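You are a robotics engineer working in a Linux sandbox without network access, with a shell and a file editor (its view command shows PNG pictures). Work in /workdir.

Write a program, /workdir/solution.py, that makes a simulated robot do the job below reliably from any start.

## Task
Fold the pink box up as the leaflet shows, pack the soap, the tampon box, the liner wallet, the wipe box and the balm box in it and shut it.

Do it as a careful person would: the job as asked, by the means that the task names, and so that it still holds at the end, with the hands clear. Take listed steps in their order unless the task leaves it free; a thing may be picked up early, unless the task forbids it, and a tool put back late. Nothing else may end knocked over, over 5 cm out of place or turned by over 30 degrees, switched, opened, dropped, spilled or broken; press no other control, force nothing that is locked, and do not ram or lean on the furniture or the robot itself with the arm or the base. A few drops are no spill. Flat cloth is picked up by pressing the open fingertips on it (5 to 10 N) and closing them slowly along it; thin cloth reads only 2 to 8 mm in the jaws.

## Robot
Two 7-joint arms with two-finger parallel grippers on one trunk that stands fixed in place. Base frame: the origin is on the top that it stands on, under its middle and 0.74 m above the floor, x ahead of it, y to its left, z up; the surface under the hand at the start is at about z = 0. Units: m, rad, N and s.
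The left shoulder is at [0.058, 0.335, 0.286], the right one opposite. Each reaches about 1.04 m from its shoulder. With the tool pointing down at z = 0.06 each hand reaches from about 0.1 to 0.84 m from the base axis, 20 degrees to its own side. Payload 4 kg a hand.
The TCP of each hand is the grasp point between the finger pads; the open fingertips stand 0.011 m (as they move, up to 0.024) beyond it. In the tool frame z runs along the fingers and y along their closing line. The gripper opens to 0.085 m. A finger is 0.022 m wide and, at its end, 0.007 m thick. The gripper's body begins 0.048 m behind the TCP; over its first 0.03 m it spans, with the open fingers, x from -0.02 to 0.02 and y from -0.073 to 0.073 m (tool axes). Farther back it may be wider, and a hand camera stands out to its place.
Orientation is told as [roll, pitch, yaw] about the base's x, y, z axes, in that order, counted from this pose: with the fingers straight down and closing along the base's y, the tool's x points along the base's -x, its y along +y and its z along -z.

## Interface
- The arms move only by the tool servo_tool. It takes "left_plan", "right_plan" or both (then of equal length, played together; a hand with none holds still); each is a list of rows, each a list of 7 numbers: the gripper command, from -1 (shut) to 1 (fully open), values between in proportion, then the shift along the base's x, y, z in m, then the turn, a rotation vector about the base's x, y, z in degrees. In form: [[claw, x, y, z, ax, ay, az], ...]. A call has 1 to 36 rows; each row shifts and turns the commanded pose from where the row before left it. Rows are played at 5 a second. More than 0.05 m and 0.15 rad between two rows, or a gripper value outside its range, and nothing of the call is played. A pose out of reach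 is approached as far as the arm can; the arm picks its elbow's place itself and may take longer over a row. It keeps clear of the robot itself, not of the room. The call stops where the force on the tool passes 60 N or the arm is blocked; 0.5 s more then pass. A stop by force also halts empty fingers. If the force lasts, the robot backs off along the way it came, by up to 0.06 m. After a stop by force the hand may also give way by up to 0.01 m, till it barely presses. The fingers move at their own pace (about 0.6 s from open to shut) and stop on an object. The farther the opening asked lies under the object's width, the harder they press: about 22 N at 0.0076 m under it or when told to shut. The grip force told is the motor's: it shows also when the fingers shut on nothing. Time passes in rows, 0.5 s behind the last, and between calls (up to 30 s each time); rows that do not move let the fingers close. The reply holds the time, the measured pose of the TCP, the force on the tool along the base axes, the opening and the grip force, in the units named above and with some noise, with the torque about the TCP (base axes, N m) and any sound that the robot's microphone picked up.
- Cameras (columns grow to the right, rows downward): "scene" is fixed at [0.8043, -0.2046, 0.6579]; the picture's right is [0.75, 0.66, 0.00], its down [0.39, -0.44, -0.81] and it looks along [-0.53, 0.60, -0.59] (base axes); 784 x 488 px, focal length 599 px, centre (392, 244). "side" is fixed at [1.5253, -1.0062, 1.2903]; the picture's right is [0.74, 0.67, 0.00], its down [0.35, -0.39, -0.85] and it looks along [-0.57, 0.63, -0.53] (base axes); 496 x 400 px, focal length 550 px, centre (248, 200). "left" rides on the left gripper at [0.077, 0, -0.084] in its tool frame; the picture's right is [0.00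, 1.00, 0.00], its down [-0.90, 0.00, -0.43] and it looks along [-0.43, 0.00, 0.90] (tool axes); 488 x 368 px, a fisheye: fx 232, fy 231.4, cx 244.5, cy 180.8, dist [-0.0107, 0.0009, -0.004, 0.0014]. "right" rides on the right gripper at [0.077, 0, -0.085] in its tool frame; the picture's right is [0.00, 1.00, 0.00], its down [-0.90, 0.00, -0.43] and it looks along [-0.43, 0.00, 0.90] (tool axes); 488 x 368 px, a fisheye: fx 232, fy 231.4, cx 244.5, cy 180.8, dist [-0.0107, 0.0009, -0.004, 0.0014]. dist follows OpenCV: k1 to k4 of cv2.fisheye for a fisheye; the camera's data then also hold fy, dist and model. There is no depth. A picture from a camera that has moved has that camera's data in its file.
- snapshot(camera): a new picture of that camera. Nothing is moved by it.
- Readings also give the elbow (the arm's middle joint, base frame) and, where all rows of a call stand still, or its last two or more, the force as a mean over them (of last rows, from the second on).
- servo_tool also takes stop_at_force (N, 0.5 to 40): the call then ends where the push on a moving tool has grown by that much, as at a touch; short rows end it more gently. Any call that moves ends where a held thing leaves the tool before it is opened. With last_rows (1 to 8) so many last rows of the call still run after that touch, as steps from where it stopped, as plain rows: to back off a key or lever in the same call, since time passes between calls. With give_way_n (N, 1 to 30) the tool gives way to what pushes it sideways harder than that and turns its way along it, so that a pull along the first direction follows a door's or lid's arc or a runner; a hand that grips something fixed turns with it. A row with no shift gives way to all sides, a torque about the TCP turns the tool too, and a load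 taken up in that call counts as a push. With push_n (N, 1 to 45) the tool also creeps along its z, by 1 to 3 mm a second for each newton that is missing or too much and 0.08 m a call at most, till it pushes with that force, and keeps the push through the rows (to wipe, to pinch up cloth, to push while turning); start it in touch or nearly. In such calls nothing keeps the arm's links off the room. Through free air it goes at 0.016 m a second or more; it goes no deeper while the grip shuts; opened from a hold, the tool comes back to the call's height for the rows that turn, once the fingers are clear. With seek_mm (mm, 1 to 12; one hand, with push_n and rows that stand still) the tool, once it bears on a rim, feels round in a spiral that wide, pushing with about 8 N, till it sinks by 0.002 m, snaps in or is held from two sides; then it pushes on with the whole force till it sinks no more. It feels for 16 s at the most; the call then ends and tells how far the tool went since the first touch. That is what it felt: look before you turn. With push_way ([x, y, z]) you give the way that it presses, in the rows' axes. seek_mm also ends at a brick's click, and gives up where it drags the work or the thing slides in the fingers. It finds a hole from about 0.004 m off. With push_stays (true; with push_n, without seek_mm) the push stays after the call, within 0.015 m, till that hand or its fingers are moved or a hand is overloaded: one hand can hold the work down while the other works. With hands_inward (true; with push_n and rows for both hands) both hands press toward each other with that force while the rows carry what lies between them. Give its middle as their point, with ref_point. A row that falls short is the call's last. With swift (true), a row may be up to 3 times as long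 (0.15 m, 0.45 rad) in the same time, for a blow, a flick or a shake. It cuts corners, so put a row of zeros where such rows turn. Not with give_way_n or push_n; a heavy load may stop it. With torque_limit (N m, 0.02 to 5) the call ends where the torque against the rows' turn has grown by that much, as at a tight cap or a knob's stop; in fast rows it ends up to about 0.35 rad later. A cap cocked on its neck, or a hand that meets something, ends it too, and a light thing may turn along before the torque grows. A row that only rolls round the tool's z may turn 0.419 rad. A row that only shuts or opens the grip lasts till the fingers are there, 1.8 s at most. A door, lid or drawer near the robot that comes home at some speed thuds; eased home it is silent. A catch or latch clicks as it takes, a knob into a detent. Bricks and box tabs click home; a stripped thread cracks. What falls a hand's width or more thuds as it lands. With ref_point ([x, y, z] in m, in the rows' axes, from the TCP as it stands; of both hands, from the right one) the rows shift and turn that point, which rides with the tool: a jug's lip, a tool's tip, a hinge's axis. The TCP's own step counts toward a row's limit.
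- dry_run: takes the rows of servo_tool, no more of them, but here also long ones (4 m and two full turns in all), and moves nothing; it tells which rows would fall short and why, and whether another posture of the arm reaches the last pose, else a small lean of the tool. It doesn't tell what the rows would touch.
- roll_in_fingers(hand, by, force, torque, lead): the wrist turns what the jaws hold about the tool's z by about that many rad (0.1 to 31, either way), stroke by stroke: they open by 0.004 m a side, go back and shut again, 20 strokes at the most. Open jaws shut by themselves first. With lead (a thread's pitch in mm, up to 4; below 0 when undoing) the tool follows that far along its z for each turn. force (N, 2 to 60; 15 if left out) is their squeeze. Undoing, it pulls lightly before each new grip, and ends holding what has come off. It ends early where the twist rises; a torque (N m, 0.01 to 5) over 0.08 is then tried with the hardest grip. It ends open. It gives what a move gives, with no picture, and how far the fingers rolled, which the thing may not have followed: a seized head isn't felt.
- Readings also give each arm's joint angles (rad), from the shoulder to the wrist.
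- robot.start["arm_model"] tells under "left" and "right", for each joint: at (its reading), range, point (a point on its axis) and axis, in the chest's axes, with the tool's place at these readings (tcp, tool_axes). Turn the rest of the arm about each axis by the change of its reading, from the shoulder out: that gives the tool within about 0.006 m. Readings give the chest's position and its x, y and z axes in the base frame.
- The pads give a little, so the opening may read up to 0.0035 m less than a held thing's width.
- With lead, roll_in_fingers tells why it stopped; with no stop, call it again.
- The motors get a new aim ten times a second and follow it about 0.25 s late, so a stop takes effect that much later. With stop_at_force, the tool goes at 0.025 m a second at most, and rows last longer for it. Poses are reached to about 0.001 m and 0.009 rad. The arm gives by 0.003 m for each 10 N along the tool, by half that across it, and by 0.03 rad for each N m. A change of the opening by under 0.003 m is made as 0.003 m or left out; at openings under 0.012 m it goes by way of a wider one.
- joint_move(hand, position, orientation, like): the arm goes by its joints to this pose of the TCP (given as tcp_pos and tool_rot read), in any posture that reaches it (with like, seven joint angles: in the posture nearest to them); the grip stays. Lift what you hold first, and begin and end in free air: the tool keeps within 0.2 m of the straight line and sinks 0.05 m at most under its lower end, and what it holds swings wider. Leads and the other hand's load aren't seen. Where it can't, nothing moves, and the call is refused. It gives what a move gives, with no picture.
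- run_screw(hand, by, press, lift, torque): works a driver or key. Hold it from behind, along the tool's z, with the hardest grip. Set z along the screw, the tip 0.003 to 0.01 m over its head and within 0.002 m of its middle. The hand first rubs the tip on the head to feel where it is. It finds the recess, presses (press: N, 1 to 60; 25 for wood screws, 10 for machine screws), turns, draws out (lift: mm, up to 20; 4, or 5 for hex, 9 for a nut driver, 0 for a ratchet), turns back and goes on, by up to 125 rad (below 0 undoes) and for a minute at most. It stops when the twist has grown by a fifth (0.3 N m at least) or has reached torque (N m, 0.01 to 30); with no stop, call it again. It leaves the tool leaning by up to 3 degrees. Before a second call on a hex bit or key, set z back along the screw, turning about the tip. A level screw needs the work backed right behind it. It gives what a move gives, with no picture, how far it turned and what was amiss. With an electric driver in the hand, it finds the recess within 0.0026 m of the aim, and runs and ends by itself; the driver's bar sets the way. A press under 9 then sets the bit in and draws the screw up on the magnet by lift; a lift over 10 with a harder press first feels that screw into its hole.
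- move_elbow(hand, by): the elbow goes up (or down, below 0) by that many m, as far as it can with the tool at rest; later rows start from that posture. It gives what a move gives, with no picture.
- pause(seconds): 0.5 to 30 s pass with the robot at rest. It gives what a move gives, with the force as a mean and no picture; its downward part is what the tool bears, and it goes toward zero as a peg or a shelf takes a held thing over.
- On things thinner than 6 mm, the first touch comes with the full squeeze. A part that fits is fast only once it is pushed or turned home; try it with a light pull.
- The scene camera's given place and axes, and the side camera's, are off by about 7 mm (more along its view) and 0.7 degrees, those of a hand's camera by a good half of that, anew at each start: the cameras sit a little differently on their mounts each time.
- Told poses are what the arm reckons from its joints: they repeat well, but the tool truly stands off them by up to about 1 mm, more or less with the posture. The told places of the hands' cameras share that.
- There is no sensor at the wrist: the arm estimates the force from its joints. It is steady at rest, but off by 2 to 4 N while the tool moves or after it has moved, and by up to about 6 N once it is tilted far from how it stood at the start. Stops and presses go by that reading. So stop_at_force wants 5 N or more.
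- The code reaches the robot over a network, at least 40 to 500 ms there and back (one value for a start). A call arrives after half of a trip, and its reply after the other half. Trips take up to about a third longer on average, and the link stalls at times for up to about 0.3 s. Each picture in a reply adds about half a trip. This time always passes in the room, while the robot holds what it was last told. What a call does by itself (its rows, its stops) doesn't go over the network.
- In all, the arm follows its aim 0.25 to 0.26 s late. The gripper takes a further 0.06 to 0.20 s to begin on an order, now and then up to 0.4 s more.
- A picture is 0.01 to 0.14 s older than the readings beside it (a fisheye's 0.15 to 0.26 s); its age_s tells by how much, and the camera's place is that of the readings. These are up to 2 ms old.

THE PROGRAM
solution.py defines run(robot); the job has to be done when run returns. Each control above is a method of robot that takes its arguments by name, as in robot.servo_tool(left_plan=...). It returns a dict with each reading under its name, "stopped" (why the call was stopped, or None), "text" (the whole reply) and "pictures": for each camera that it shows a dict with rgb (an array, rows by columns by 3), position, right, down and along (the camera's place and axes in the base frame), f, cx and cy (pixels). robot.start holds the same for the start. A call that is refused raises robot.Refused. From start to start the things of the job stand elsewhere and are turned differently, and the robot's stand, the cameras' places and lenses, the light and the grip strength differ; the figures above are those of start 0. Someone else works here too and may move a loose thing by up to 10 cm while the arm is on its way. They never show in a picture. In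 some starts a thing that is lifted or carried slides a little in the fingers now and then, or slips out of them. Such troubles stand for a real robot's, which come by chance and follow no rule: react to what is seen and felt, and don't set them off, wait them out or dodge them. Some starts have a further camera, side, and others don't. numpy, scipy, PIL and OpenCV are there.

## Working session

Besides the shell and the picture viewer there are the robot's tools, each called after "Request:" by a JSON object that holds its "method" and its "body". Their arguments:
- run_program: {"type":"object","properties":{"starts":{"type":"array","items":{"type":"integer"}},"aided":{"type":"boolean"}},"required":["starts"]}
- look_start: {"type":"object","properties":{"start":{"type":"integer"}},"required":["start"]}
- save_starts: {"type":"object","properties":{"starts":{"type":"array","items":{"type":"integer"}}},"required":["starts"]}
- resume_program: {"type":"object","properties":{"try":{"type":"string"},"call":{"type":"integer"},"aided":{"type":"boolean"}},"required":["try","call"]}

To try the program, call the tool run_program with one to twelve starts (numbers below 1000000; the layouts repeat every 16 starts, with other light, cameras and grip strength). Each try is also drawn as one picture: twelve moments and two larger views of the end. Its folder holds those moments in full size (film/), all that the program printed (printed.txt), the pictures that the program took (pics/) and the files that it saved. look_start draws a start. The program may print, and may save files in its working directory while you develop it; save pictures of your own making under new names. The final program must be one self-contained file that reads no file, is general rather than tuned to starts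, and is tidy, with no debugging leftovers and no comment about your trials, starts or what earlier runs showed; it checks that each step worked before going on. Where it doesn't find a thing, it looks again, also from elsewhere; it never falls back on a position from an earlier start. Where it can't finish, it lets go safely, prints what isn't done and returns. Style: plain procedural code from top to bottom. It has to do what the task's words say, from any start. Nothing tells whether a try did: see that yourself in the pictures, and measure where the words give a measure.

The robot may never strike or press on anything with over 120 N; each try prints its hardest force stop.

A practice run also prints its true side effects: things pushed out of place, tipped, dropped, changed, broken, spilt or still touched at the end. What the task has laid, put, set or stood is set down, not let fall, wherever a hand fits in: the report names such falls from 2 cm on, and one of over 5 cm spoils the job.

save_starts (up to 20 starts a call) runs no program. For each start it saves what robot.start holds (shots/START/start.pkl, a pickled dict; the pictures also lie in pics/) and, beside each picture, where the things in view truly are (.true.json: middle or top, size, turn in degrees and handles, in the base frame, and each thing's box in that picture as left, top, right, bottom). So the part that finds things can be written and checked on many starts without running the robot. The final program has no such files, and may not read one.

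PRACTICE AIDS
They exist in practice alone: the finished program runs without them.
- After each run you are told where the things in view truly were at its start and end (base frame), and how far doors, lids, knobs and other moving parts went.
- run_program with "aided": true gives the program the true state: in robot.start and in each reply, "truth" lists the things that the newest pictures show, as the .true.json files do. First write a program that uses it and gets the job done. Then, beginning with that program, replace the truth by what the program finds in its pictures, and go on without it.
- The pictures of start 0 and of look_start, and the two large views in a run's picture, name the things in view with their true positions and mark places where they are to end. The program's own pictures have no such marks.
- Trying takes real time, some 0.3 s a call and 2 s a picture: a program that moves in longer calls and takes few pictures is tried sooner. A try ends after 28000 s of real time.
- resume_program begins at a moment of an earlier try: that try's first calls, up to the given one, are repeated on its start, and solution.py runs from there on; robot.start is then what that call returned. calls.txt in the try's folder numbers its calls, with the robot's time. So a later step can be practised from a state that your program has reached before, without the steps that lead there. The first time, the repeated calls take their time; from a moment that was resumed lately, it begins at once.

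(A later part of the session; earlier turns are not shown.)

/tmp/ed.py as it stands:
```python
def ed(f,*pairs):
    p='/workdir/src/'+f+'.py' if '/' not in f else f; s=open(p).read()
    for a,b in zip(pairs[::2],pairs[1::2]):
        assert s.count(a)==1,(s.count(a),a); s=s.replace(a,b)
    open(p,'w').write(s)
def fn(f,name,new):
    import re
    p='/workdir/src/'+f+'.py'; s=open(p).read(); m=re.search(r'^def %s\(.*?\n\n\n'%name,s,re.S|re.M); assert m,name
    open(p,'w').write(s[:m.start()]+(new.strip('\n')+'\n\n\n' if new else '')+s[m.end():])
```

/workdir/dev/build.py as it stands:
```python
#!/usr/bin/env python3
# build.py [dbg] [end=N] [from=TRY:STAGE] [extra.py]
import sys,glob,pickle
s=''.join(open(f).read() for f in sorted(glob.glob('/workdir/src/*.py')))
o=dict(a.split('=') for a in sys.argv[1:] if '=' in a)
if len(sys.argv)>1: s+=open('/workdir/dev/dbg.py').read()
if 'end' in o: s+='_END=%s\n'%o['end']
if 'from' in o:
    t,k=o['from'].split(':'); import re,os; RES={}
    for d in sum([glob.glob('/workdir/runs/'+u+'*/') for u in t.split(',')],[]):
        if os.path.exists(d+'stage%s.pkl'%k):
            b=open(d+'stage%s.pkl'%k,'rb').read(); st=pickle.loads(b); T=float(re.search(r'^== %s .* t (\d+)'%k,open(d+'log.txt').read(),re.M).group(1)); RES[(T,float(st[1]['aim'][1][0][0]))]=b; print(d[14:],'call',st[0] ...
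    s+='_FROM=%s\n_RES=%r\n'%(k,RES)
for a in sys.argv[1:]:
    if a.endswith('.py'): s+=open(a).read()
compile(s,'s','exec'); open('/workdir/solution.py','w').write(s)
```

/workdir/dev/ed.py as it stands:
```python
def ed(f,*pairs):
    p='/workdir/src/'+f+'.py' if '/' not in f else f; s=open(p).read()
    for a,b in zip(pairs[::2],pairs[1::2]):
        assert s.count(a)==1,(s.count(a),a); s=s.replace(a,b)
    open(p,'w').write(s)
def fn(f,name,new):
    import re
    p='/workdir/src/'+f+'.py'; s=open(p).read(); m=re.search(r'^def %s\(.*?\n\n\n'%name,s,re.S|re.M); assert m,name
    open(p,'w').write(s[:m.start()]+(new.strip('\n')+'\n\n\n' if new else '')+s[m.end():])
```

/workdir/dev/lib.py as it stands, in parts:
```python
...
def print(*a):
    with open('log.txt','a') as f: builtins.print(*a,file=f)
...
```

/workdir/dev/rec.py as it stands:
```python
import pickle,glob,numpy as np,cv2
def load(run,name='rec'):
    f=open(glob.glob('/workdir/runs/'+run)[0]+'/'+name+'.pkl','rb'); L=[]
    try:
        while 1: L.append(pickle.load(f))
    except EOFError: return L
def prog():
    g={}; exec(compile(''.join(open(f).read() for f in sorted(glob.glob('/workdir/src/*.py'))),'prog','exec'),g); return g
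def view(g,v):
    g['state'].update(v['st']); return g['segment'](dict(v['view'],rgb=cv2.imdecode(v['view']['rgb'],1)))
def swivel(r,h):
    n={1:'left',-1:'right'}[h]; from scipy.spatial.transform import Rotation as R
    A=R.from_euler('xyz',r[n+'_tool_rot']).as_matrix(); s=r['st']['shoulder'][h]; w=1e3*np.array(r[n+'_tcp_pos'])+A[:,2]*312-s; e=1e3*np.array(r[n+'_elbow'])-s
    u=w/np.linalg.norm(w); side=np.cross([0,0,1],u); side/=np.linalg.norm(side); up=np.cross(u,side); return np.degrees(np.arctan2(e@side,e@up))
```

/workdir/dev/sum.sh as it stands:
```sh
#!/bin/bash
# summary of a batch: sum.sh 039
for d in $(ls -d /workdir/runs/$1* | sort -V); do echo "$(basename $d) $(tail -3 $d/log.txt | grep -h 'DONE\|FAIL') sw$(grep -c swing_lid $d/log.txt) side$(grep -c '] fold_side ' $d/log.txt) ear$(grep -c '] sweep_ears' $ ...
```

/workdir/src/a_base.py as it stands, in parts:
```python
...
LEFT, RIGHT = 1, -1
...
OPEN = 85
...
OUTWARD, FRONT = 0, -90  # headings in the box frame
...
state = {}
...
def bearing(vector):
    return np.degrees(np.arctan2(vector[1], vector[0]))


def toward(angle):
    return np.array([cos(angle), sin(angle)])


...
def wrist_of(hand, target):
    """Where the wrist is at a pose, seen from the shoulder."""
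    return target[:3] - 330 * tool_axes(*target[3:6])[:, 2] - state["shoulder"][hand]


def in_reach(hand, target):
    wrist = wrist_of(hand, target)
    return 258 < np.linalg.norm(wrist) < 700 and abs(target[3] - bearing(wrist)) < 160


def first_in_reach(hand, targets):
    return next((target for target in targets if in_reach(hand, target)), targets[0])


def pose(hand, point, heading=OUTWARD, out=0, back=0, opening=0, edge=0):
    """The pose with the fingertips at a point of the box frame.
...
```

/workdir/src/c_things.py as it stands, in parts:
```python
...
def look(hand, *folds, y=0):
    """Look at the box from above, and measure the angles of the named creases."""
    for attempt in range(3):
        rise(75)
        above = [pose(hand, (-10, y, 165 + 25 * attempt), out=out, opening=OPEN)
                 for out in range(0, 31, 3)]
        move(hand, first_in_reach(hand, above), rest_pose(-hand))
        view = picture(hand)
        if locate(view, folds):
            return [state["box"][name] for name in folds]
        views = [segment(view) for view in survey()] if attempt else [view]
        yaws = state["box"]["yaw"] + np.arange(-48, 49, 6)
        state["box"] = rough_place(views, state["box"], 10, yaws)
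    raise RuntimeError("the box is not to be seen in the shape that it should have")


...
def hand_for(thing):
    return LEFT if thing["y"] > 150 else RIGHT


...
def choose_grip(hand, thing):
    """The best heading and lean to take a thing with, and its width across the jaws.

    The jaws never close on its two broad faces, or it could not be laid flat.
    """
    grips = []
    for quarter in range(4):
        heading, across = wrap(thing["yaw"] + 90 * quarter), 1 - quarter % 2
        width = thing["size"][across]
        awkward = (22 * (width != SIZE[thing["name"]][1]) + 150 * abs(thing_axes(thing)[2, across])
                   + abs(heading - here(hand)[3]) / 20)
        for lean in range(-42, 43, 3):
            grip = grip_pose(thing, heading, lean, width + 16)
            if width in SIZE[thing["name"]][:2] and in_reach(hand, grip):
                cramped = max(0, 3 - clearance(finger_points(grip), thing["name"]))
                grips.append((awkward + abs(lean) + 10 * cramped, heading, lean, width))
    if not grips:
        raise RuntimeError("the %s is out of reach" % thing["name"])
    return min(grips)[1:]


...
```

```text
truly, at the start (base frame, m): pink box middle [0.279, 0.144, 0.002], turned 93.0 degrees; soap middle [0.301, -0.105, 0.011], turned -23.0 degrees; pink box inside top [0.277, 0.144, 0.003], turned 93.0 degrees; tampon box middle [0.396, -0.187, 0.013], turned 35.0 degrees; liner wallet middle [0.187, -0.209, 0.009], turned 124.0 degrees; wipe box middle [0.153, 0.363, 0.01], turned 73.0 degrees; balm box middle [0.303, 0.392, 0.011], turned 139.0 degrees; pink box left front ear middle [0.386, 0.016, 0.002], turned to -0.0 degrees (shut 90.0, open 0.0); pink box left side middle [0.287, 0.01, 0.002], turned to 0.0 degrees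 (shut 90.0, open 0.0); pink box front wall middle [0.375, 0.15, 0.002], turned to -0.0 degrees (shut 90.0, open 0.0); pink box wall top middle [0.401, 0.151, 0.002], turned to -0.0 degrees (shut 90.0, open 0.0); pink box inner wall middle [0.427, 0.153, 0.002], turned to 0.0 degrees (shut 90.0, open 0.0); pink box left back ear middle [0.191, 0.005, 0.002], turned to 0.0 degrees (shut 90.0, open 0.0); pink box back wall middle [0.182, 0.139, 0.002], turned to -0.0 degrees (shut 90.0, open 0.0); pink box right front ear middle [0.37, 0.284, 0.002], turned to -0.0 degrees (shut 90.0, open 0.0); pink box left lid wing middle [0.095, 0.009, 0.002], turned to 0.0 degrees (shut 90.0, open 0.0)
truly, at the end (base frame, m): pink box middle [0.373, 0.002, 0.002], turned 90.0 degrees; soap middle [0.4, -0.008, 0.014], turned -91.0 degrees; pink box inside top [0.371, 0.002, 0.003], turned 90.0 degrees; tampon box middle [0.389, -0.07, 0.016], turned 0.0 degrees; liner wallet middle [0.342, 0.047, 0.012], turned 90.0 degrees; wipe box middle [0.339, -0.026, 0.013], turned 90.0 degrees; balm box middle [0.401, 0.066, 0.014], turned 90.0 degrees; pink box right side middle [0.373, 0.114, 0.024], turned to 89.3 degrees (shut 90.0, open 0.0); pink box right lid wing middle [0.37, 0.107, 0.027], turned to 95.1 degrees (shut 90.0, open 0.0); pink box left side middle [0.373, -0.11, 0.024], turned to 89.3 degrees (shut 90.0, open 0.0); pink box left lid wing middle [0.37, -0.104, 0.027], turned to 94.8 degrees (shut 90.0, open 0.0); pink box right back ear middle [0.302, 0.088, 0.024], turned to 89.5 degrees (shut 90.0, open 0.0); pink box left back ear middle [0.302, -0.084, 0.024], turned to 89.5 degrees (shut 90.0, open 0.0); pink box right front ear middle [0.444, 0.085, 0.024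], turned to 89.6 degrees (shut 90.0, open 0.0); pink box left front ear middle [0.444, -0.081, 0.024], turned to 89.6 degrees (shut 90.0, open 0.0); pink box lid middle [0.368, 0.002, 0.044], turned to 92.4 degrees (shut 90.0, open 0.0)
truly, parts that move: pink box left front ear turns from 90 (shut) to 0 (open) degrees: -0 at the start, -16.5 to 118.7 on the way, 89.6 at the end; pink box left side turns from 90 (shut) to 0 (open) degrees: 0 at the start, 0 to 143.4 on the way, 89.3 at the end; pink box front wall turns from 90 (shut) to 0 (open) degrees: -0 at the start, -0 to 90.2 on the way, 89.3 at the end; pink box wall top turns from 90 (shut) to 0 (open) degrees: -0 at the start, -0 to 97.5 on the way, 87.6 at the end; pink box inner wall turns from 90 (shut) to 0 (open) degrees: 0 at the start, 0 to 107.8 on the way, 91.5 at the end; pink box left back ear turns from 90 (shut) to 0 (open) degrees: 0 at the start, -16.9 to 89.5 on the way, 89.5 at the end; pink box back wall turns from 90 (shut) to 0 (open) degrees: -0 at the start, -0.4 to 89.8 on the way, 89.8 at the end; pink box right front ear turns from 90 (shut) to 0 (open) degrees: -0 at the start, -16.5 to 114.6 on the way, 89.6 at the end
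The box is folded, packed and shut.

start 209: the program ran to its end; ended at 459 s after 155 calls; force stops 0; side effects: none; picture: runs/039_start209/film.png
truly, at the start (base frame, m): pink box middle [0.227, 0.264, 0.002], turned 71.0 degrees; soap middle [0.439, 0.1, 0.011], turned -61.0 degrees; pink box inside top [0.226, 0.264, 0.003], turned 71.0 degrees; tampon box middle [0.16, 0.02, 0.013], turned -116.0 degrees; liner wallet middle [0.304, -0.011, 0.009], turned -84.0 degrees; wipe box middle [0.326, 0.533, 0.01], turned 137.0 degrees; balm box middle [0.34, 0.664, 0.011], turned 10.0 degrees; pink box left front ear middle [0.279, 0.105, 0.002], turned to -0.0 degrees (shut 90.0, open 0.0); pink box right front ear middle [0.364, 0.359, 0.002], turned to -0.0 degrees (shut 90.0, open 0.0); pink box right side middle [0.27, 0.391, 0.002], turned to 0.0 degrees (shut 90.0, open 0.0); pink box inner wall middle [0.368, 0.216, 0.002], turned to 0.0 degrees (shut 90.0, open 0.0); pink box wall top middle [0.344, 0.224, 0.002], turned to -0.0 degrees (shut 90.0, open 0.0); pink box right back ear middle [0.179, 0.421, 0.002], turned to 0.0 degrees (shut 90.0, open 0.0); pink box front wall middle [0.319, 0.233, 0.002], turned to -0.0 degrees (shut 90.0, open 0.0); pink box left side middle [0.184, 0.136, 0.002], turned to 0.0 degrees (shut 90.0, open 0.0); pink box right lid wing middle [0.086, 0.442, 0.002], turned to 0.0 degrees (shut 90.0, open 0.0)
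truly, at the end (base frame, m): pink box middle [0.371, 0.0, 0.002], turned 90.0 degrees; soap middle [0.4, -0.007, 0.014], turned -88.0 degrees; pink box inside top [0.37, 0.0, 0.003], turned 90.0 degrees; tampon box middle [0.389, -0.072, 0.016], turned 179.0 degrees; liner wallet middle [0.343, 0.043, 0.012], turned -91.0 degrees; wipe box middle [0.34, -0.027, 0.013], turned 89.0 degrees; balm box middle [0.397, 0.065, 0.014], turned 90.0 degrees; pink box left side middle [0.371, -0.112, 0.024], turned to 89.4 degrees (shut 90.0, open 0.0); pink box right side middle [0.372, 0.111, 0.024], turned to 89.4 degrees (shut 90.0, open 0.0); pink box left lid wing middle [0.368, -0.106, 0.027], turned to 94.8 degrees (shut 90.0, open 0.0); pink box right lid wing middle [0.369, 0.105, 0.027], turned to 94.7 degrees (shut 90.0, open 0.0); pink box left back ear middle [0.3, -0.086, 0.024], turned to 89.5 degrees (shut 90.0, open 0.0); pink box right back ear middle [0.301, 0.086, 0.024], turned to 89.5 degrees (shut 90.0, open 0.0); pink box right front ear middle [0.443, 0.083, 0.024], turned to 89.6 degrees (shut 90.0, open 0.0); pink box left front ear middle [0.442, -0.084, 0.024], turned to 89.6 degrees (shut 90.0, open 0.0); pink box lid middle [0.366, 0.0, 0.044], turned to 92.4 degrees (shut 90.0, open 0.0)
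truly, parts that move: pink box left front ear turns from 90 (shut) to 0 (open) degrees: -0 at the start, -17.6 to 116.4 on the way, 89.6 at the end; pink box right front ear turns from 90 (shut) to 0 (open) degrees: -0 at the start, -14.9 to 119.6 on the way, 89.6 at the end; pink box right side turns from 90 (shut) to 0 (open) degrees: 0 at the start, 0 to 143.1 on the way, 89.4 at the end; pink box inner wall turns from 90 (shut) to 0 (open) degrees: 0 at the start, 0 to 108.2 on the way, 91.6 at the end; pink box wall top turns from 90 (shut) to 0 (open) degrees: -0 at the start, -0 to 97.5 on the way, 87.5 at the end; pink box right back ear turns from 90 (shut) to 0 (open) degrees: 0 at the start, -16.2 to 89.5 on the way, 89.5 at the end; pink box front wall turns from 90 (shut) to 0 (open) degrees: -0 at the start, -0 to 89.9 on the way, 89.3 at the end; pink box left side turns from 90 (shut) to 0 (open) degrees: 0 at the start, 0 to 143.8 on the way, 89.4 at the end
The box is folded, packed and shut.

start 214: the program ran to its end; ended at 427 s after 156 calls; force stops 0; side effects: none; picture: runs/039_start214/film.png
truly, at the start (base frame, m): pink box middle [0.312, 0.349, 0.002], turned 113.0 degrees; soap middle [0.108, 0.013, 0.011], turned 23.0 degrees; pink box inside top [0.311, 0.348, 0.003], turned 113.0 degrees; tampon box middle [0.345, 0.034, 0.013], turned 49.0 degrees; liner wallet middle [0.449, 0.038, 0.009], turned -91.0 degrees; wipe box middle [0.447, 0.605, 0.01], turned 63.0 degrees; balm box middle [0.346, 0.611, 0.011], turned -103.0 degrees; pink box right front ear middle [0.352, 0.511, 0.002], turned to -0.0 degrees (shut 90.0, open 0.0); pink box inner wall middle [0.449, 0.406, 0.002], turned to 0.0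 degrees (shut 90.0, open 0.0); pink box wall top middle [0.426, 0.396, 0.002], turned to -0.0 degrees (shut 90.0, open 0.0); pink box front wall middle [0.402, 0.386, 0.002], turned to -0.0 degrees (shut 90.0, open 0.0); pink box right side middle [0.261, 0.473, 0.002], turned to 0.0 degrees (shut 90.0, open 0.0); pink box left back ear middle [0.275, 0.188, 0.002], turned to 0.0 degrees (shut 90.0, open 0.0); pink box left side middle [0.364, 0.225, 0.002], turned to 0.0 degrees (shut 90.0, open 0.0); pink box left lid wing middle [0.184, 0.161, 0.002], turned to 0.0 degrees (shut 90.0, open 0.0); pink box left front ear middle [0.456, 0.264, 0.002], turned to -0.0 degrees (shut 90.0, open 0.0)
truly, at the end (base frame, m): pink box middle [0.372, 0.0, 0.002], turned 90.0 degrees; soap middle [0.397, -0.01, 0.014], turned -88.0 degrees; pink box inside top [0.371, 0.0, 0.003], turned 90.0 degrees; tampon box middle [0.388, -0.072, 0.016], turned 0.0 degrees; liner wallet middle [0.341, 0.045, 0.012], turned -89.0 degrees; wipe box middle [0.337, -0.028, 0.013], turned 90.0 degrees; balm box middle [0.394, 0.065, 0.014], turned -90.0 degrees; pink box left side middle [0.372, -0.112, 0.024], turned to 89.4 degrees (shut 90.0, open 0.0); pink box right side middle [0.373, 0.112, 0.024], turned to 89.4 degrees (shut 90.0, open 0.0); pink box left lid wing middle [0.369, -0.106, 0.027], turned to 94.1 degrees (shut 90.0, open 0.0); pink box right lid wing middle [0.37, 0.106, 0.027], turned to 94.1 degrees (shut 90.0, open 0.0); pink box left back ear middle [0.301, -0.086, 0.024], turned to 89.7 degrees (shut 90.0, open 0.0); pink box right back ear middle [0.302, 0.086, 0.024], turned to 89.7 degrees (shut 90.0, open 0.0); pink box left front ear middle [0.443, -0.084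, 0.024], turned to 89.6 degrees (shut 90.0, open 0.0); pink box right front ear middle [0.444, 0.083, 0.024], turned to 89.6 degrees (shut 90.0, open 0.0); pink box lid middle [0.368, 0.0, 0.044], turned to 92.2 degrees (shut 90.0, open 0.0)
truly, parts that move: pink box right front ear turns from 90 (shut) to 0 (open) degrees: -0 at the start, -14.5 to 125.9 on the way, 89.6 at the end; pink box inner wall turns from 90 (shut) to 0 (open) degrees: 0 at the start, 0 to 109.7 on the way, 91.3 at the end; pink box wall top turns from 90 (shut) to 0 (open) degrees: -0 at the start, -0 to 97.8 on the way, 87.8 at the end; pink box front wall turns from 90 (shut) to 0 (open) degrees: -0 at the start, -0 to 90.5 on the way, 89.3 at the end; pink box right side turns from 90 (shut) to 0 (open) degrees: 0 at the start, 0 to 142.9 on the way, 89.4 at the end; pink box left back ear turns from 90 (shut) to 0 (open) degrees: 0 at the start, -18.9 to 89.7 on the way, 89.7 at the end; pink box left side turns from 90 (shut) to 0 (open) degrees: 0 at the start, 0 to 144.2 on the way, 89.4 at the end; pink box left lid wing turns from 90 (shut) to 0 (open) degrees: 0 at the start, 0 to 172 on the way, 94.1 at the end
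The box is folded, packed and shut.

start 213: the program ran to its end; ended at 433 s after 162 calls; force stops 0; side effects: none; picture: runs/039_start213/film.png
truly, at the start (base frame, m): pink box middle [0.318, 0.282, 0.002], turned 63.0 degrees; soap middle [0.229, -0.133, 0.011], turned -156.0 degrees; pink box inside top [0.317, 0.283, 0.003], turned 63.0 degrees; tampon box middle [0.428, -0.027, 0.013], turned -32.0 degrees; liner wallet middle [0.271, -0.018, 0.009], turned -164.0 degrees; wipe box middle [0.46, 0.575, 0.01], turned -140.0 degrees; balm box middle [0.365, 0.564, 0.011], turned 37.0 degrees; pink box right side middle [0.38, 0.401, 0.002], turned to 0.0 degrees (shut 90.0, open 0.0); pink box left front ear middle [0.346, 0.117, 0.002], turned to -0.0 degrees (shut 90.0, open 0.0); pink box right front ear middle [0.468, 0.356, 0.002], turned to -0.0 degrees (shut 90.0, open 0.0); pink box right back ear middle [0.294, 0.445, 0.002], turned to 0.0 degrees (shut 90.0, open 0.0); pink box left side middle [0.257, 0.163, 0.002], turned to 0.0 degrees (shut 90.0, open 0.0); pink box inner wall middle [0.45, 0.214, 0.002], turned to 0.0 degrees (shut 90.0, open 0.0); pink box wall top middle [0.428, 0.226, 0.002], turned to -0.0 degrees (shut 90.0, open 0.0); pink box front wall middle [0.405, 0.238, 0.002], turned to -0.0 degrees (shut 90.0, open 0.0); pink box right lid wing middle [0.205, 0.48, 0.002], turned to 0.0 degrees (shut 90.0, open 0.0)
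truly, at the end (base frame, m): pink box middle [0.373, -0.001, 0.002], turned 90.0 degrees; soap middle [0.4, -0.008, 0.014], turned 91.0 degrees; pink box inside top [0.371, -0.001, 0.003], turned 90.0 degrees; tampon box middle [0.391, -0.072, 0.016], turned -179.0 degrees; liner wallet middle [0.343, 0.043, 0.012], turned 90.0 degrees; wipe box middle [0.341, -0.03, 0.013], turned -91.0 degrees; balm box middle [0.399, 0.062, 0.014], turned 90.0 degrees; pink box right side middle [0.372, 0.111, 0.024], turned to 89.3 degrees (shut 90.0, open 0.0); pink box left side middle [0.373, -0.113, 0.024], turned to 89.3 degrees (shut 90.0, open 0.0); pink box right lid wing middle [0.37, 0.105, 0.027], turned to 94.0 degrees (shut 90.0, open 0.0); pink box left lid wing middle [0.37, -0.107, 0.027], turned to 94.1 degrees (shut 90.0, open 0.0); pink box left back ear middle [0.302, -0.087, 0.024], turned to 89.7 degrees (shut 90.0, open 0.0); pink box right back ear middle [0.302, 0.085, 0.024], turned to 89.7 degrees (shut 90.0, open 0.0); pink box right front ear middle [0.443, 0.083, 0.024], turned to 89.6 degrees (shut 90.0, open 0.0); pink box left front ear middle [0.444, -0.084, 0.024], turned to 89.6 degrees (shut 90.0, open 0.0); pink box lid middle [0.368, -0.001, 0.044], turned to 91.7 degrees (shut 90.0, open 0.0)
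truly, parts that move: pink box right side turns from 90 (shut) to 0 (open) degrees: 0 at the start, 0 to 143.8 on the way, 89.3 at the end; pink box left front ear turns from 90 (shut) to 0 (open) degrees: -0 at the start, -16.6 to 115.9 on the way, 89.6 at the end; pink box right front ear turns from 90 (shut) to 0 (open) degrees: -0 at the start, -17.7 to 119.2 on the way, 89.6 at the end; pink box right back ear turns from 90 (shut) to 0 (open) degrees: 0 at the start, -18.1 to 89.7 on the way, 89.7 at the end; pink box left side turns from 90 (shut) to 0 (open) degrees: 0 at the start, 0 to 143.4 on the way, 89.3 at the end; pink box inner wall turns from 90 (shut) to 0 (open) degrees: 0 at the start, 0 to 109.2 on the way, 91.1 at the end; pink box wall top turns from 90 (shut) to 0 (open) degrees: -0 at the start, -0 to 97.7 on the way, 88 at the end; pink box front wall turns from 90 (shut) to 0 (open) degrees: -0 at the start, -0 to 90.4 on the way, 89.3 at the end
The box is folded, packed and shut.

start 211: the program ran to its end; ended at 477 s after 155 calls; force stops 0; side effects: none; picture: runs/039_start211/film.png
truly, at the start (base frame, m): pink box middle [0.398, 0.241, 0.002], turned 77.0 degrees; soap middle [0.132, 0.073, 0.011], turned 62.0 degrees; pink box inside top [0.397, 0.242, 0.003], turned 77.0 degrees; tampon box middle [0.23, -0.052, 0.013], turned -77.0 degrees; liner wallet middle [0.352, 0.028, 0.009], turned -122.0 degrees; wipe box middle [0.354, 0.472, 0.01], turned -126.0 degrees; balm box middle [0.443, 0.509, 0.011], turned -116.0 degrees; pink box left side middle [0.368, 0.11, 0.002], turned to 0.0 degrees (shut 90.0, open 0.0); pink box left front ear middle [0.465, 0.089, 0.002], turned to -0.0 degrees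 (shut 90.0, open 0.0); pink box left back ear middle [0.275, 0.132, 0.002], turned to 0.0 degrees (shut 90.0, open 0.0); pink box front wall middle [0.493, 0.22, 0.002], turned to -0.0 degrees (shut 90.0, open 0.0); pink box left lid wing middle [0.184, 0.163, 0.002], turned to 0.0 degrees (shut 90.0, open 0.0); pink box wall top middle [0.518, 0.214, 0.002], turned to -0.0 degrees (shut 90.0, open 0.0); pink box right side middle [0.428, 0.372, 0.002], turned to 0.0 degrees (shut 90.0, open 0.0); pink box back wall middle [0.304, 0.263, 0.002], turned to -0.0 degrees (shut 90.0, open 0.0); pink box inner wall middle [0.543, 0.208, 0.002], turned to -0.0 degrees (shut 90.0, open 0.0)
truly, at the end (base frame, m): pink box middle [0.371, -0.001, 0.002], turned 90.0 degrees; soap middle [0.4, -0.006, 0.014], turned -87.0 degrees; pink box inside top [0.37, -0.001, 0.003], turned 90.0 degrees; tampon box middle [0.39, -0.072, 0.016], turned 180.0 degrees; liner wallet middle [0.341, 0.044, 0.012], turned 90.0 degrees; wipe box middle [0.34, -0.029, 0.013], turned -90.0 degrees; balm box middle [0.395, 0.064, 0.014], turned -90.0 degrees; pink box right side middle [0.372, 0.111, 0.024], turned to 89.4 degrees (shut 90.0, open 0.0); pink box left side middle [0.371, -0.112, 0.024], turned to 89.4 degrees (shut 90.0, open 0.0); pink box right lid wing middle [0.369, 0.105, 0.026], turned to 94.9 degrees (shut 90.0, open 0.0); pink box left lid wing middle [0.368, -0.106, 0.026], turned to 94.9 degrees (shut 90.0, open 0.0); pink box right back ear middle [0.301, 0.086, 0.024], turned to 89.6 degrees (shut 90.0, open 0.0); pink box left back ear middle [0.3, -0.087, 0.024], turned to 89.6 degrees (shut 90.0, open 0.0); pink box right front ear middle [0.442, 0.082, 0.024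], turned to 89.6 degrees (shut 90.0, open 0.0); pink box left front ear middle [0.442, -0.084, 0.024], turned to 89.6 degrees (shut 90.0, open 0.0); pink box lid middle [0.366, -0.001, 0.044], turned to 92.5 degrees (shut 90.0, open 0.0)
truly, parts that move: pink box left side turns from 90 (shut) to 0 (open) degrees: 0 at the start, 0 to 144.5 on the way, 89.4 at the end; pink box left front ear turns from 90 (shut) to 0 (open) degrees: -0 at the start, -19.3 to 119.3 on the way, 89.6 at the end; pink box left back ear turns from 90 (shut) to 0 (open) degrees: 0 at the start, -19.7 to 89.6 on the way, 89.6 at the end; pink box front wall turns from 90 (shut) to 0 (open) degrees: -0 at the start, -0 to 89.8 on the way, 89.3 at the end; pink box left lid wing turns from 90 (shut) to 0 (open) degrees: 0 at the start, 0 to 172 on the way, 94.9 at the end; pink box wall top turns from 90 (shut) to 0 (open) degrees: -0 at the start, -0 to 97.3 on the way, 89.9 at the end; pink box right side turns from 90 (shut) to 0 (open) degrees: 0 at the start, 0 to 143.8 on the way, 89.4 at the end; pink box back wall turns from 90 (shut) to 0 (open) degrees: -0 at the start, -0 to 90.2 on the way, 90.2 at the end
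The box is folded, packed and shut.

start 212: the program ran to its end; ended at 398 s after 156 calls; force stops 0; side effects: none; picture: runs/039_start212/film.png
truly, at the start (base frame, m): pink box middle [0.314, 0.242, 0.002], turned 99.0 degrees; soap middle [0.338, -0.088, 0.011], turned 148.0 degrees; pink box inside top [0.312, 0.241, 0.003], turned 99.0 degrees; tampon box middle [0.165, -0.156, 0.013], turned 158.0 degrees; liner wallet middle [0.315, 0.014, 0.009], turned -71.0 degrees; wipe box middle [0.405, 0.599, 0.01], turned -3.0 degrees; balm box middle [0.336, 0.46, 0.011], turned 140.0 degrees; pink box left side middle [0.334, 0.109, 0.002], turned to 0.0 degrees (shut 90.0, open 0.0); pink box left front ear middle [0.432, 0.124, 0.002], turned to -0.0 degrees (shut 90.0, open 0.0); pink box left back ear middle [0.239, 0.095, 0.002], turned to 0.0 degrees (shut 90.0, open 0.0); pink box right front ear middle [0.392, 0.389, 0.002], turned to -0.0 degrees (shut 90.0, open 0.0); pink box front wall middle [0.41, 0.256, 0.002], turned to -0.0 degrees (shut 90.0, open 0.0); pink box wall top middle [0.435, 0.26, 0.002], turned to -0.0 degrees (shut 90.0, open 0.0); pink box left lid wing middle [0.144, 0.091, 0.002], turned to 0.0 degrees (shut 90.0, open 0.0); pink box inner wall middle [0.46, 0.264, 0.002], turned to -0.0 degrees (shut 90.0, open 0.0); pink box back wall middle [0.218, 0.227, 0.002], turned to -0.0 degrees (shut 90.0, open 0.0)
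truly, at the end (base frame, m): pink box middle [0.373, -0.001, 0.002], turned 90.0 degrees; soap middle [0.397, -0.01, 0.014], turned 91.0 degrees; pink box inside top [0.371, -0.001, 0.003], turned 90.0 degrees; liner wallet middle [0.34, 0.044, 0.012], turned -89.0 degrees; wipe box middle [0.337, -0.028, 0.013], turned -91.0 degrees; balm box middle [0.392, 0.061, 0.014], turned 91.0 degrees; pink box left side middle [0.373, -0.112, 0.024], turned to 89.3 degrees (shut 90.0, open 0.0); pink box left lid wing middle [0.37, -0.107, 0.027], turned to 93.6 degrees (shut 90.0, open 0.0); pink box right side middle [0.373, 0.111, 0.024], turned to 89.3 degrees (shut 90.0, open 0.0); pink box right lid wing middle [0.37, 0.105, 0.027], turned to 93.7 degrees (shut 90.0, open 0.0); pink box left back ear middle [0.302, -0.087, 0.024], turned to 89.7 degrees (shut 90.0, open 0.0); pink box right back ear middle [0.302, 0.086, 0.024], turned to 89.7 degrees (shut 90.0, open 0.0); pink box left front ear middle [0.444, -0.084, 0.024], turned to 89.6 degrees (shut 90.0, open 0.0); pink box right front ear middle [0.444, 0.083, 0.024], turned to 89.6 degrees (shut 90.0, open 0.0); pink box lid middle [0.368, -0.001, 0.044], turned to 91.4 degrees (shut 90.0, open 0.0); pink box back wall middle [0.299, -0.001, 0.024], turned to 90.3 degrees (shut 90.0, open 0.0)
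truly, parts that move: pink box left side turns from 90 (shut) to 0 (open) degrees: 0 at the start, 0 to 145 on the way, 89.3 at the end; pink box left front ear turns from 90 (shut) to 0 (open) degrees: -0 at the start, -20.7 to 129.7 on the way, 89.6 at the end; pink box left back ear turns from 90 (shut) to 0 (open) degrees: 0 at the start, -21.1 to 89.7 on the way, 89.7 at the end; pink box right front ear turns from 90 (shut) to 0 (open) degrees: -0 at the start, -16.7 to 124.5 on the way, 89.6 at the end; pink box front wall turns from 90 (shut) to 0 (open) degrees: -0 at the start, -0 to 90 on the way, 89.3 at the end; pink box wall top turns from 90 (shut) to 0 (open) degrees: -0 at the start, -0 to 97.1 on the way, 87.6 at the end; pink box left lid wing turns from 90 (shut) to 0 (open) degrees: 0 at the start, 0 to 172 on the way, 93.6 at the end; pink box inner wall turns from 90 (shut) to 0 (open) degrees: -0 at the start, -0 to 109.6 on the way, 91.5 at the end
The box is folded, packed and shut.
```

```bash
cd /workdir; dev/sum.sh 039
```

```text
039_start111 DONE sw1 side3 ear4 roll2 pin2 wing4 clk2   row 5 (right hand): force;[47|98] fold_side;
039_start208 DONE sw1 side2 ear4 roll2 pin2 wing4 clk2 
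039_start209 DONE sw1 side2 ear4 roll2 pin2 wing4 clk2 
039_start210 DONE sw1 side3 ear4 roll2 pin2 wing4 clk2   row 5 (right hand): force;[47|104] fold_side;
039_start211 DONE sw1 side2 ear4 roll2 pin1 wing4 clk2 
039_start212 DONE sw1 side2 ear4 roll2 pin2 wing4 clk2 
039_start213 DONE sw1 side2 ear4 roll2 pin3 wing4 clk2   row 22 (left hand): left;[76|218] pinch_front;
039_start214 DONE sw1 side2 ear4 roll2 pin2 wing4 clk2 
039_start216 DONE sw1 side2 ear4 roll2 pin2 wing4 clk2 
039_start218 DONE sw1 side2 ear4 roll2 pin2 wing4 clk2 
039_start221 DONE sw1 side2 ear4 roll2 pin2 wing4 clk2   row 3 (right hand): left;[72|210] look;  row 2 (right hand): left;[119|324] pick_up;
039_start222 DONE sw1 side2 ear4 roll2 pin2 wing4 clk2 
```

```bash
cd /workdir; mkdir -p keep; dev/build.py; cp solution.py keep/v039.py; for s in 111 210; do grep -h -B2 -A2 "STOP" runs/039_start$s/log.txt | cut -c1-130; done; echo; grep -h -B3 -A3 "STOP" runs/039_start221/log.txt | cut -c1-130; echo; grep -h "approach\|carry [a-z]\|search\|pack [a-z]\|==" runs/039_start208/log.txt | cut -c1-90; echo;  grep -h "approach\|carry [a-z]\|search\|pack [a-z]" runs/039_start221/log.txt | cut -c1-90
```

```text
[45|96] press L(174 0 8|-2 2 0|w0) R(-23 1 5|-2 4 18|w0) box(2 3 y-0.1)
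[46|97] press L(174 0 9|-2 2 0|w0) R(-23 1 4|-4 6 26|w0) box(2 3 y-0.1)
  STOP stopped in row 5 (right hand): the force on the tool passed its limit at 60 N (the readings are from after the
[47|98] fold_side L(168 0 0|-2 2 1|w0) R(-23 1 5|0 2 2|w0) box(-3 2 y0.3)
[48|101] look box(-4 2 y0.5)
[45|101] press L(173 0 8|-1 -1 0|w0) R(-23 0 5|-1 1 16|w0)
[46|102] press L(173 0 8|-1 -1 0|w0) R(-23 0 4|-3 4 27|w0)
  STOP stopped in row 5 (right hand): the force on the tool passed its limit at 60 N (the readings are from after the
[47|104] fold_side L(166 0 0|-1 -1 0|w0) R(-24 0 5|0 1 3|w0) box(-6 -2 y0.6)
[48|106] look box(-6 -2 y0.6)

[70|204] pinch_front L(58 -71 8|1 0 2|w9) R(-58 -70 6|1 4 -1|w9) WT=72 IW=109
  heard click, click
[71|209] lock_front L(60 -74 50|2 2 19|w0) R(-60 -74 49|-2 2 19|w0) box(-3 -1 y-0.1 t4) WT=90 IW=90
  STOP stopped in row 3 (right hand): the held thing left the tool; the commanded pose is now the measured one
[72|210] look L(45 -56 95|2 1 -1|w28) R(-103 -55 91|0 1 1|w0) box(-3 0 y-0.1)
[73|213] look box(-3 0 y-0.1)
  see True m0.98 (370 -6 89.5) FW~85 WT~89 IW~90 box(3 -2 y0.4)
--
  approach soap: (364 -324 90) h22 m0.97 err(-2 3 -0) z11
[117|321] pick_up R(-329 5 8|-1 0 -2|w58)
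[118|322] pick_up R(-330 4 9|-1 1 -2|w42)
  STOP stopped in row 2 (right hand): the held thing left the tool; the commanded pose is now the measured one
[119|324] pick_up L(260 1 150|0 0 1|w85) R(-329 5 41|-1 1 -1|w32)
  carry soap: (361 -324 92) h22 m0.97 err(-3 2 1) z11
  see True m0.98 (370 4 89.7)  box(-1 -1 y-0.1)

== 0 find_everything call 0 t 0 cpu 1
== 1 clear_work_area call 9 t 11 cpu 6
  approach line: (280 49 108) h18 m0.97 err(1 2 0) z9
  approach soap: (370 85 54) h22 m0.98 err(0 0 0) z11
  approach tamp: (175 106 81) h26 m0.97 err(1 -1 -0) z13
== 2 fold_sides call 34 t 76 cpu 8
== 3 fold_ears call 54 t 156 cpu 10
== 4 fold_front call 66 t 198 cpu 11
== 5 fold_back call 75 t 231 cpu 12
== 6 fold_wings call 79 t 258 cpu 12
== 7 pack_things call 94 t 300 cpu 14
  approach soap: (412 -249 90) h22 m0.97 err(2 2 -0) z11
  pack soap: (397 -10 90) h22 m0.93 err(2 0 0) z14
[109|332] approach box(0 3 y-0.3)
  approach tamp: (316 -251 90) h26 m0.96 err(1 0 -0) z13
[114|339] carry box(0 3 y-0.4)
[116|343] pack box(0 3 y-0.3)
  pack tamp: (392 -71 90) h26 m0.83 err(2 2 -1) z16
[118|348] approach box(-1 3 y-0.3)
  approach line: (366 -324 89) h18 m0.98 err(1 1 -1) z9
[123|356] carry box(-1 3 y-0.5)
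[125|361] pack box(-1 3 y-0.5)
  pack line: (345 43 92) h18 m0.98 err(2 0 1) z12
[127|367] approach box(0 3 y-0.6) LID=2
  approach wipe: (313 568 72) h20 m0.97 err(-1 1 0) z10
[132|379] carry box(0 3 y-0.6)
[134|384] pack box(0 3 y-0.5)
  pack wipe: (338 -32 91) h20 m0.93 err(-1 1 1) z13
  approach balm: (219 530 44) h22 m0.97 err(-1 1 0) z11
  carry balm: (142 538 45) h22 m0.94 err(-2 1 1) z11
  approach soap: (399 -6 92) h22 m0.88 err(0 4 -2) z14
  approach soap: (399 -11 93) h22 m0.89 err(0 -1 -1) z14
  approach tamp: (390 -68 87) h26 m0.80 err(0 5 -4) z16
  approach tamp: (391 -72 92) h26 m0.87 err(1 1 1) z16
  approach line: (345 45 91) h18 m0.99 err(2 2 -0) z12
  approach wipe: (340 -30 90) h20 m0.94 err(1 3 -0) z13
  approach balm: (144 538 45) h22 m0.97 err(0 1 1) z11
  pack balm: (394 64 90) h22 m0.97 err(0 2 -0) z14
== 8 shut_lid call 170 t 464 cpu 30

  approach soap: (281 -122 149) h22 m0.96 err(-3 1 0) z11
  approach line: (90 -63 0) h18 m0.98 err(-2 0 0) z9
  approach tamp: (270 -32 103) h26 m0.92 err(-3 1 0) z13
[99|293] approach box(3 0 y0.1)
  approach soap: (363 -325 89) h22 m0.97 err(-3 2 -1) z11
[104|300] carry box(3 0 y0.0)
  carry soap: (278 -334 90) h22 m0.97 err(-2 2 1) z11
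  approach soap: (278 -334 90) h22 m0.99 err(-2 2 1) z11
  approach soap: (364 -324 90) h22 m0.97 err(-2 3 -0) z11
  carry soap: (361 -324 92) h22 m0.97 err(-3 2 1) z11
  approach soap: (361 -324 91) h22 m0.98 err(-3 2 0) z11
  pack soap: (391 -5 89) h22 m0.94 err(-2 2 -1) z14
  approach tamp: (314 -249 89) h26 m0.94 err(-2 2 -1) z13
  pack tamp: (384 -66 90) h26 m0.87 err(-2 3 -0) z16
  approach line: (409 -249 89) h18 m0.97 err(-2 2 -1) z9
  pack line: (338 49 91) h18 m0.97 err(-3 1 1) z12
  approach wipe: (387 464 22) h20 m0.98 err(-3 -1 -0) z10
  pack wipe: (333 -24 90) h20 m0.92 err(-1 -2 0) z13
[160|404] approach box(3 0 y-0.1)
  approach balm: (225 604 104) h22 m0.96 err(-1 -2 -1) z11
[165|414] carry box(3 0 y-0.1)
[167|419] pack box(3 0 y-0.2)
  pack balm: (394 62 89) h22 m0.96 err(-1 -2 -1) z14
```

```bash
cd /workdir; python3 - <<'E'
import sys; sys.path.insert(0,'dev')
from ed import *
ed('c_things','return LEFT if thing["y"] > 150 else RIGHT','return LEFT if thing["y"] > max(150, state["box"]["y"]) else RIGHT')
E
cat > dev/kin.py <<'E'
# kinematic mock on synthetic layouts: reach / joint limits / sweeps over things
import sys; sys.path.insert(0,'/workdir/dev')
from rec import *
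from collections import Counter
from scipy.spatial.transform import Rotation as Rot
ST=pickle.load(open('/workdir/shots/0/start.pkl','rb'))
def joints(g,h,p):
    tcp,A=g['tcp_of'](p); w=tcp-309.5*A[:,2]-np.array([60,330*h,286]); d=np.linalg.norm(w); u=w/d
    side=np.cross([0,0,1],u); side/=np.linalg.norm(side); up=np.cross(u,side); dd=np.clip(d,110,734.9); a=(421**2-314**2+dd*dd)/(2*dd)
    f=(w-(a*u+np.sqrt(421**2-a*a)*up)); f/=np.linalg.norm(f); j6=np.degrees(np.arccos(f@A[:,2])); n=np.cross(f,A[:,2]); n/=np.linalg.norm(n); n*=np.sign(n@side)
    ref=np.cross(A[:,2],n); j7=np.degrees(np.arctan2(np.cross(ref,A[:,0])@-A[:,2],ref@A[:,0]))
    nom=p[3]-g['bearing'](w); return d,j6,nom+g['wrap'](j7-nom)
def layout(g,k):
    r=np.random.default_rng(k); u=r.uniform
    while 1:
        box={'name':'box','x':u(215,410),'y':u(130,365),'yaw':u(-30,30)+(90 if u()>.15 else -90)}
        P=np.vstack(g['faces_of'](box))[:,:2]
        if np.linalg.norm(P-(-20,30),axis=1).min()>50: break
    T={}
    for n in g['SIZE']:
        while 1:
            s=1 if n[0] in 'wb' else -1; t=g['level_thing'](n,(u(85,460) if s<0 else u(140,460),np.clip(box['y']+s*u(150,460),-300,690)),u(-180,180)); F=g['footprint'](t)
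            q=g['turned'](F-g['place_of'](box),-box['yaw'])
            if ((abs(q[:,0])<170)&(q[:,1]>-185)&(q[:,1]<305)).any(): continue
            if min(np.linalg.norm(g['place_of'](t)-(60,330*h)) for h in(1,-1))<95: continue
            if all(np.linalg.norm(g['place_of'](t)-g['place_of'](o))>85 for o in T.values()): break
        T[n]=t
    return box,T
def one(k,v=0):
    g=prog(); S=g['state']; out=[]
    class R: start=ST; Refused=KeyError
    g['wake_up'](R); box,T=layout(g,k)
    def who():
        f=sys._getframe(2); L=[]
        while f: L.append(f.f_code.co_name); f=f.f_back
        return '<'.join([n for n in L if n[0]!='<' and n not in('play','one','press','pic')][:2])
    def play(carrying=False):
        q,S['queue']=S['queue'],[]
        for r in q[::2]+q[-1:]:
            for h,p in zip((1,-1),r):
                d,j6,j7=joints(g,h,p)
                for bad,tag in((d<246,'near'),(d>730,'far'),(j6>116,'j6'),(abs(j7)>173 and j6>25,'j7')):
                    if bad: out.append((who(),h,tag)); v and print(who(),h,tag,p.round(),round(d),round(j6),round(j7))
        return True
    def pic(h): play(); return {}
    db=g['drag_box']
    def drag(h,x,y,yaw):
        b=dict(S['box']); turn=g['wrap'](yaw-b['yaw']-45)+45
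        for a in np.linspace(0,1,12):
            c={'name':'box','x':b['x']+a*(x-b['x']),'y':b['y']+a*(y-b['y']),'yaw':b['yaw']+a*turn}; P=np.vstack(g['faces_of'](c)[::2])[:,:2]
            if np.linalg.norm(P-(-20,30),axis=1).min()<45: out.append(('drag',h,'pole'))
            for t in S['things'].values():
                if (abs(g['turned'](P-g['place_of'](t),-t['yaw']))<np.array(t['size'][:2])/2).all(1).any(): out.append(('drag',h,'thing')); v and print('hit',t['name'],a,c)
        db(h,x,y,yaw)
    def lock(l,_l=g['lock_front']): S['heard']='click click'; return _l(l)
    A=[0,163]
    g.update(play=play,picture=pic,locate=lambda v,f:True,find_thing=lambda v,n,**k:dict(S['things'][n],match=1),holds=lambda *a:True,holds_card=lambda *a:True,wait=lambda s:0,press=lambda h,t,f:(g['move'](h,t),play())[1],drag_box=drag,lock_front=lock,lid_rise=A.pop)
    S.update(box=dict(box),things=T); g['move'](1,(340,370,190,-90,0,0,85),(330,-50,250,-90,0,0,85)); play()
    if v: print(box,{n:(round(t['x']),round(t['y']),round(t['yaw'])) for n,t in T.items()})
    try:
        for _,f in g['STEPS'][1:]: f()
    except RuntimeError as e: out.append(('FAIL',0,str(e)))
    return set(out)
if __name__=='__main__':
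    np.set_printoptions(suppress=True,linewidth=200); N=int(sys.argv[1])
    if N<0: print(one(-N,1)); sys.exit()
    from multiprocessing import Pool
    with Pool(2) as pl: o=pl.map(one,range(1,N+1),4)
    for key,c in Counter(x for s in o for x in s).most_common(): print(c,key,[i+1 for i,s in enumerate(o) if key in s][:5])
    print('clean',sum(not s for s in o),'of',N)
E
time OMP_NUM_THREADS=1 python3 dev/kin.py 300
```

```text
Still running in the background as job /tmp/bash_jobs.1000/463af8b1cf5f (pid 12533).
```

```bash
cat /tmp/bash_jobs.1000/463af8b1cf5f/stdout | head -50 | cut -c1-160; tail -4 /tmp/bash_jobs.1000/463af8b1cf5f/stderr
```

```text
300 ('FAIL', 0, 'the things could not all be put in their places') [1, 2, 3, 4, 5]
79 ('fold_side<fold_sides', -1, 'j7') [1, 8, 12, 16, 19]
79 ('look<fold_sides', -1, 'j7') [1, 8, 12, 16, 19]
79 ('look<fold_side', -1, 'j7') [1, 8, 12, 16, 19]
40 ('bring_box<fold_sides', -1, 'j7') [1, 12, 20, 22, 25]
34 ('look<fold_sides', -1, 'far') [1, 8, 12, 15, 19]
34 ('look<fold_side', -1, 'far') [1, 8, 12, 15, 19]
25 ('bring_box<fold_sides', -1, 'far') [1, 8, 12, 15, 19]
15 ('fold_side<fold_sides', -1, 'far') [1, 8, 55, 63, 82]
13 ('pick_up<carry', -1, 'j7') [16, 54, 56, 80, 131]
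6 ('carry<set_aside', -1, 'j7') [54, 56, 131, 272, 277]
4 ('carry<set_aside', -1, 'near') [42, 46, 67, 277]
1 ('drag', -1, 'pole') [127]
1 ('approach<clear_work_area', -1, 'j7') [277]
clean 0 of 300

real	14m0.529s
user	23m1.775s
sys	0m0.923s
```

```bash
cd /workdir; python3 - <<'E'
import sys; sys.path.insert(0,'dev')
from ed import *
fn('a_base','in_reach','''def strain(hand, target):
    """How far a pose lies outside of the arm's easy reach, in distance and in twist."""
    wrist = wrist_of(hand, target)
    distance, twist = np.linalg.norm(wrist), abs(target[3] - bearing(wrist))
    return max(0, 258 - distance, distance - 700) + max(0, twist - 150)
''')
fn('a_base','first_in_reach','''def first_in_reach(hand, targets):
    return min(targets, key=lambda target: strain(hand, target))
''')
ed('c_things','and in_reach(hand, grip)','and not strain(hand, grip)','if in_reach(hand, target)','if not strain(hand, target)',
'''        above = [pose(hand, (-10, y, 165 + 25 * attempt), out=out, opening=OPEN)
                 for out in range(0, 31, 3)]''','''        above = [pose(hand, (-10, y, 165 + 25 * attempt), heading, *(lean * toward(heading)), OPEN)
                 for heading in range(OUTWARD, FRONT, -10) for lean in range(0, 31, 3)]''')
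ed('dev/kin.py',"find_thing=lambda v,n,**k:dict(S['things'][n],match=1)","find_thing=lambda v,n,**k:dict(sys._getframe(1).f_locals.get('packed') or S['things'][n],match=1)","q[::2]+q[-1:]","q[1::3]+q[-1:]","(abs(j7)>173 and j6>25,'j7')","(abs(j7)>173 and j6>25,'j7'),(abs(j7)>187 and j6>25,'J7')")
E
grep -n "in_reach" src/*.py | cut -c1-100; time OMP_NUM_THREADS=1 python3 dev/kin.py 300
```

```text
src/a_base.py:159:def first_in_reach(hand, targets):
src/c_things.py:56:        move(hand, first_in_reach(hand, above), rest_pose(-hand))
src/d_carton.py:35:    return first_in_reach(hand, [pose(hand, (x, y, 3), bearing((out, -forward)), 
73 ('fold_side<fold_sides', -1, 'j7') [1, 12, 16, 19, 20]
43 ('look<fold_side', -1, 'j7') [1, 12, 16, 20, 22]
13 ('pick_up<carry', -1, 'j7') [16, 54, 80, 122, 129]
12 ('carry<pack', 1, 'near') [22, 48, 73, 90, 119]
10 ('fold_side<fold_sides', -1, 'J7') [54, 126, 141, 152, 214]
8 ('carry<set_aside', -1, 'near') [24, 42, 46, 56, 67]
6 ('pick_up<carry', 1, 'j7') [29, 176, 184, 245, 254]
4 ('carry<set_aside', -1, 'j7') [54, 131, 272, 277]
3 ('pick_up<carry', -1, 'J7') [54, 272, 277]
3 ('look<fold_side', -1, 'J7') [126, 214, 279]
1 ('FAIL', 0, 'the things could not all be put in their places') [31]
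1 ('drag', -1, 'pole') [127]
1 ('put_down<carry', 1, 'j7') [176]
1 ('pick_up<carry', 1, 'J7') [176]
1 ('approach<pack_things', 1, 'j7') [176]
1 ('carry<set_aside', 1, 'j7') [176]
1 ('approach<clear_work_area', -1, 'j7') [277]
clean 194 of 300
real	4m13.863s
user	7m18.121s
sys	0m0.590s
```

```bash
cd /workdir; for k in 22 48 24 42 16 54 176 29; do echo "-- $k"; OMP_NUM_THREADS=1 python3 dev/kin.py -$k | grep -v "fold_side\|^{(" | sed 's/np.float64//g; s/{.name.: .box.[^}]*} //' | head -3 | cut -c1-200; done; OMP_NUM_THREADS=1 python3 dev/kin.py -31 | head -1 | sed 's/{.name.: .box.[^}]*} //' | cut -c1-200
```

```text
-- 22
{'soap': (257, -279, 127), 'tampon box': (209, -40, 107), 'liner wallet': (428, -94, -113), 'wipe box': (161, 486, 60), 'balm box': (272, 590, 9)}
carry<pack 1 near [259. 282.  42.  71.   5.  14.  34.] 241 22 28
carry<pack 1 near [250. 213.  60.  76.   4.  14.  34.] 234 21 44
-- 48
{'soap': (330, -148, 32), 'tampon box': (327, -24, -43), 'liner wallet': (179, 12, 163), 'wipe box': (163, 564, -78), 'balm box': (414, 690, 136)}
carry<pack 1 near [263. 206.  42.  95.  -0.   3.  34.] 245 13 112
-- 24
{'soap': (297, -101, 135), 'tampon box': (117, -155, 115), 'liner wallet': (100, -28, -44), 'wipe box': (196, 574, -22), 'balm box': (369, 490, -160)}
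carry<set_aside -1 near [ 203. -169.   45.   64.   -5.    6.   46.] 245 18 -19
carry<set_aside -1 near [ 236. -191.   45.   42.   -4.    3.   46.] 237 14 -26
-- 42
{'soap': (120, -219, 94), 'tampon box': (224, -204, 52), 'liner wallet': (394, -54, -98), 'wipe box': (342, 618, -52), 'balm box': (451, 660, 100)}
carry<set_aside -1 near [ 191. -230.   41.   54.   -1.   15.   32.] 236 24 -26
carry<set_aside -1 near [ 217. -239.   41.   37.   -1.   10.   32.] 227 18 -34
-- 16
{'soap': (154, -134, -124), 'tampon box': (344, -216, 175), 'liner wallet': (189, -215, -72), 'wipe box': (320, 508, -130), 'balm box': (263, 620, -31)}
pick_up<carry -1 j7 [ 189. -215.    7.  -72.   -7.   23.   40.] 260 25 -178
pick_up<carry -1 j7 [ 189. -215.    7.  -72.   -7.   23.   40.] 260 25 -178
-- 54
{'soap': (117, -39, 60), 'tampon box': (133, -185, 155), 'liner wallet': (263, -119, -128), 'wipe box': (195, 640, -41), 'balm box': (404, 690, -104)}
pick_up<carry -1 j7 [ 133. -185.   67.  -25.  -35.   16.   72.] 258 42 -177
pick_up<carry -1 j7 [ 133. -185.   26.  -25.  -35.   16.   72.] 256 34 -187
-- 176
{'soap': (393, -97, 115), 'tampon box': (222, -185, -110), 'liner wallet': (112, -175, -174), 'wipe box': (213, 368, 105), 'balm box': (356, 584, 20)}
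pick_up<carry 1 j7 [213. 368.  65. 105.  10. -38.  60.] 264 42 176
pick_up<carry 1 j7 [213. 368.  24. 105.  10. -38.  60.] 262 35 185
-- 29
{'soap': (381, -92, 174), 'tampon box': (442, -194, -64), 'liner wallet': (270, 14, 94), 'wipe box': (451, 588, 41), 'balm box': (214, 482, -43)}
pick_up<carry 1 j7 [214. 482.   8. 137.  18. -16.  38.] 262 25 176
pick_up<carry 1 j7 [214. 482.   8. 137.  18. -16.  12.] 262 25 175
{'soap': (151, -300, -71), 'tampon box': (306, -300, 74), 'liner wallet': (164, -136, -143), 'wipe box': (231, 390, -173), 'balm box': (410, 574, 6)}
```

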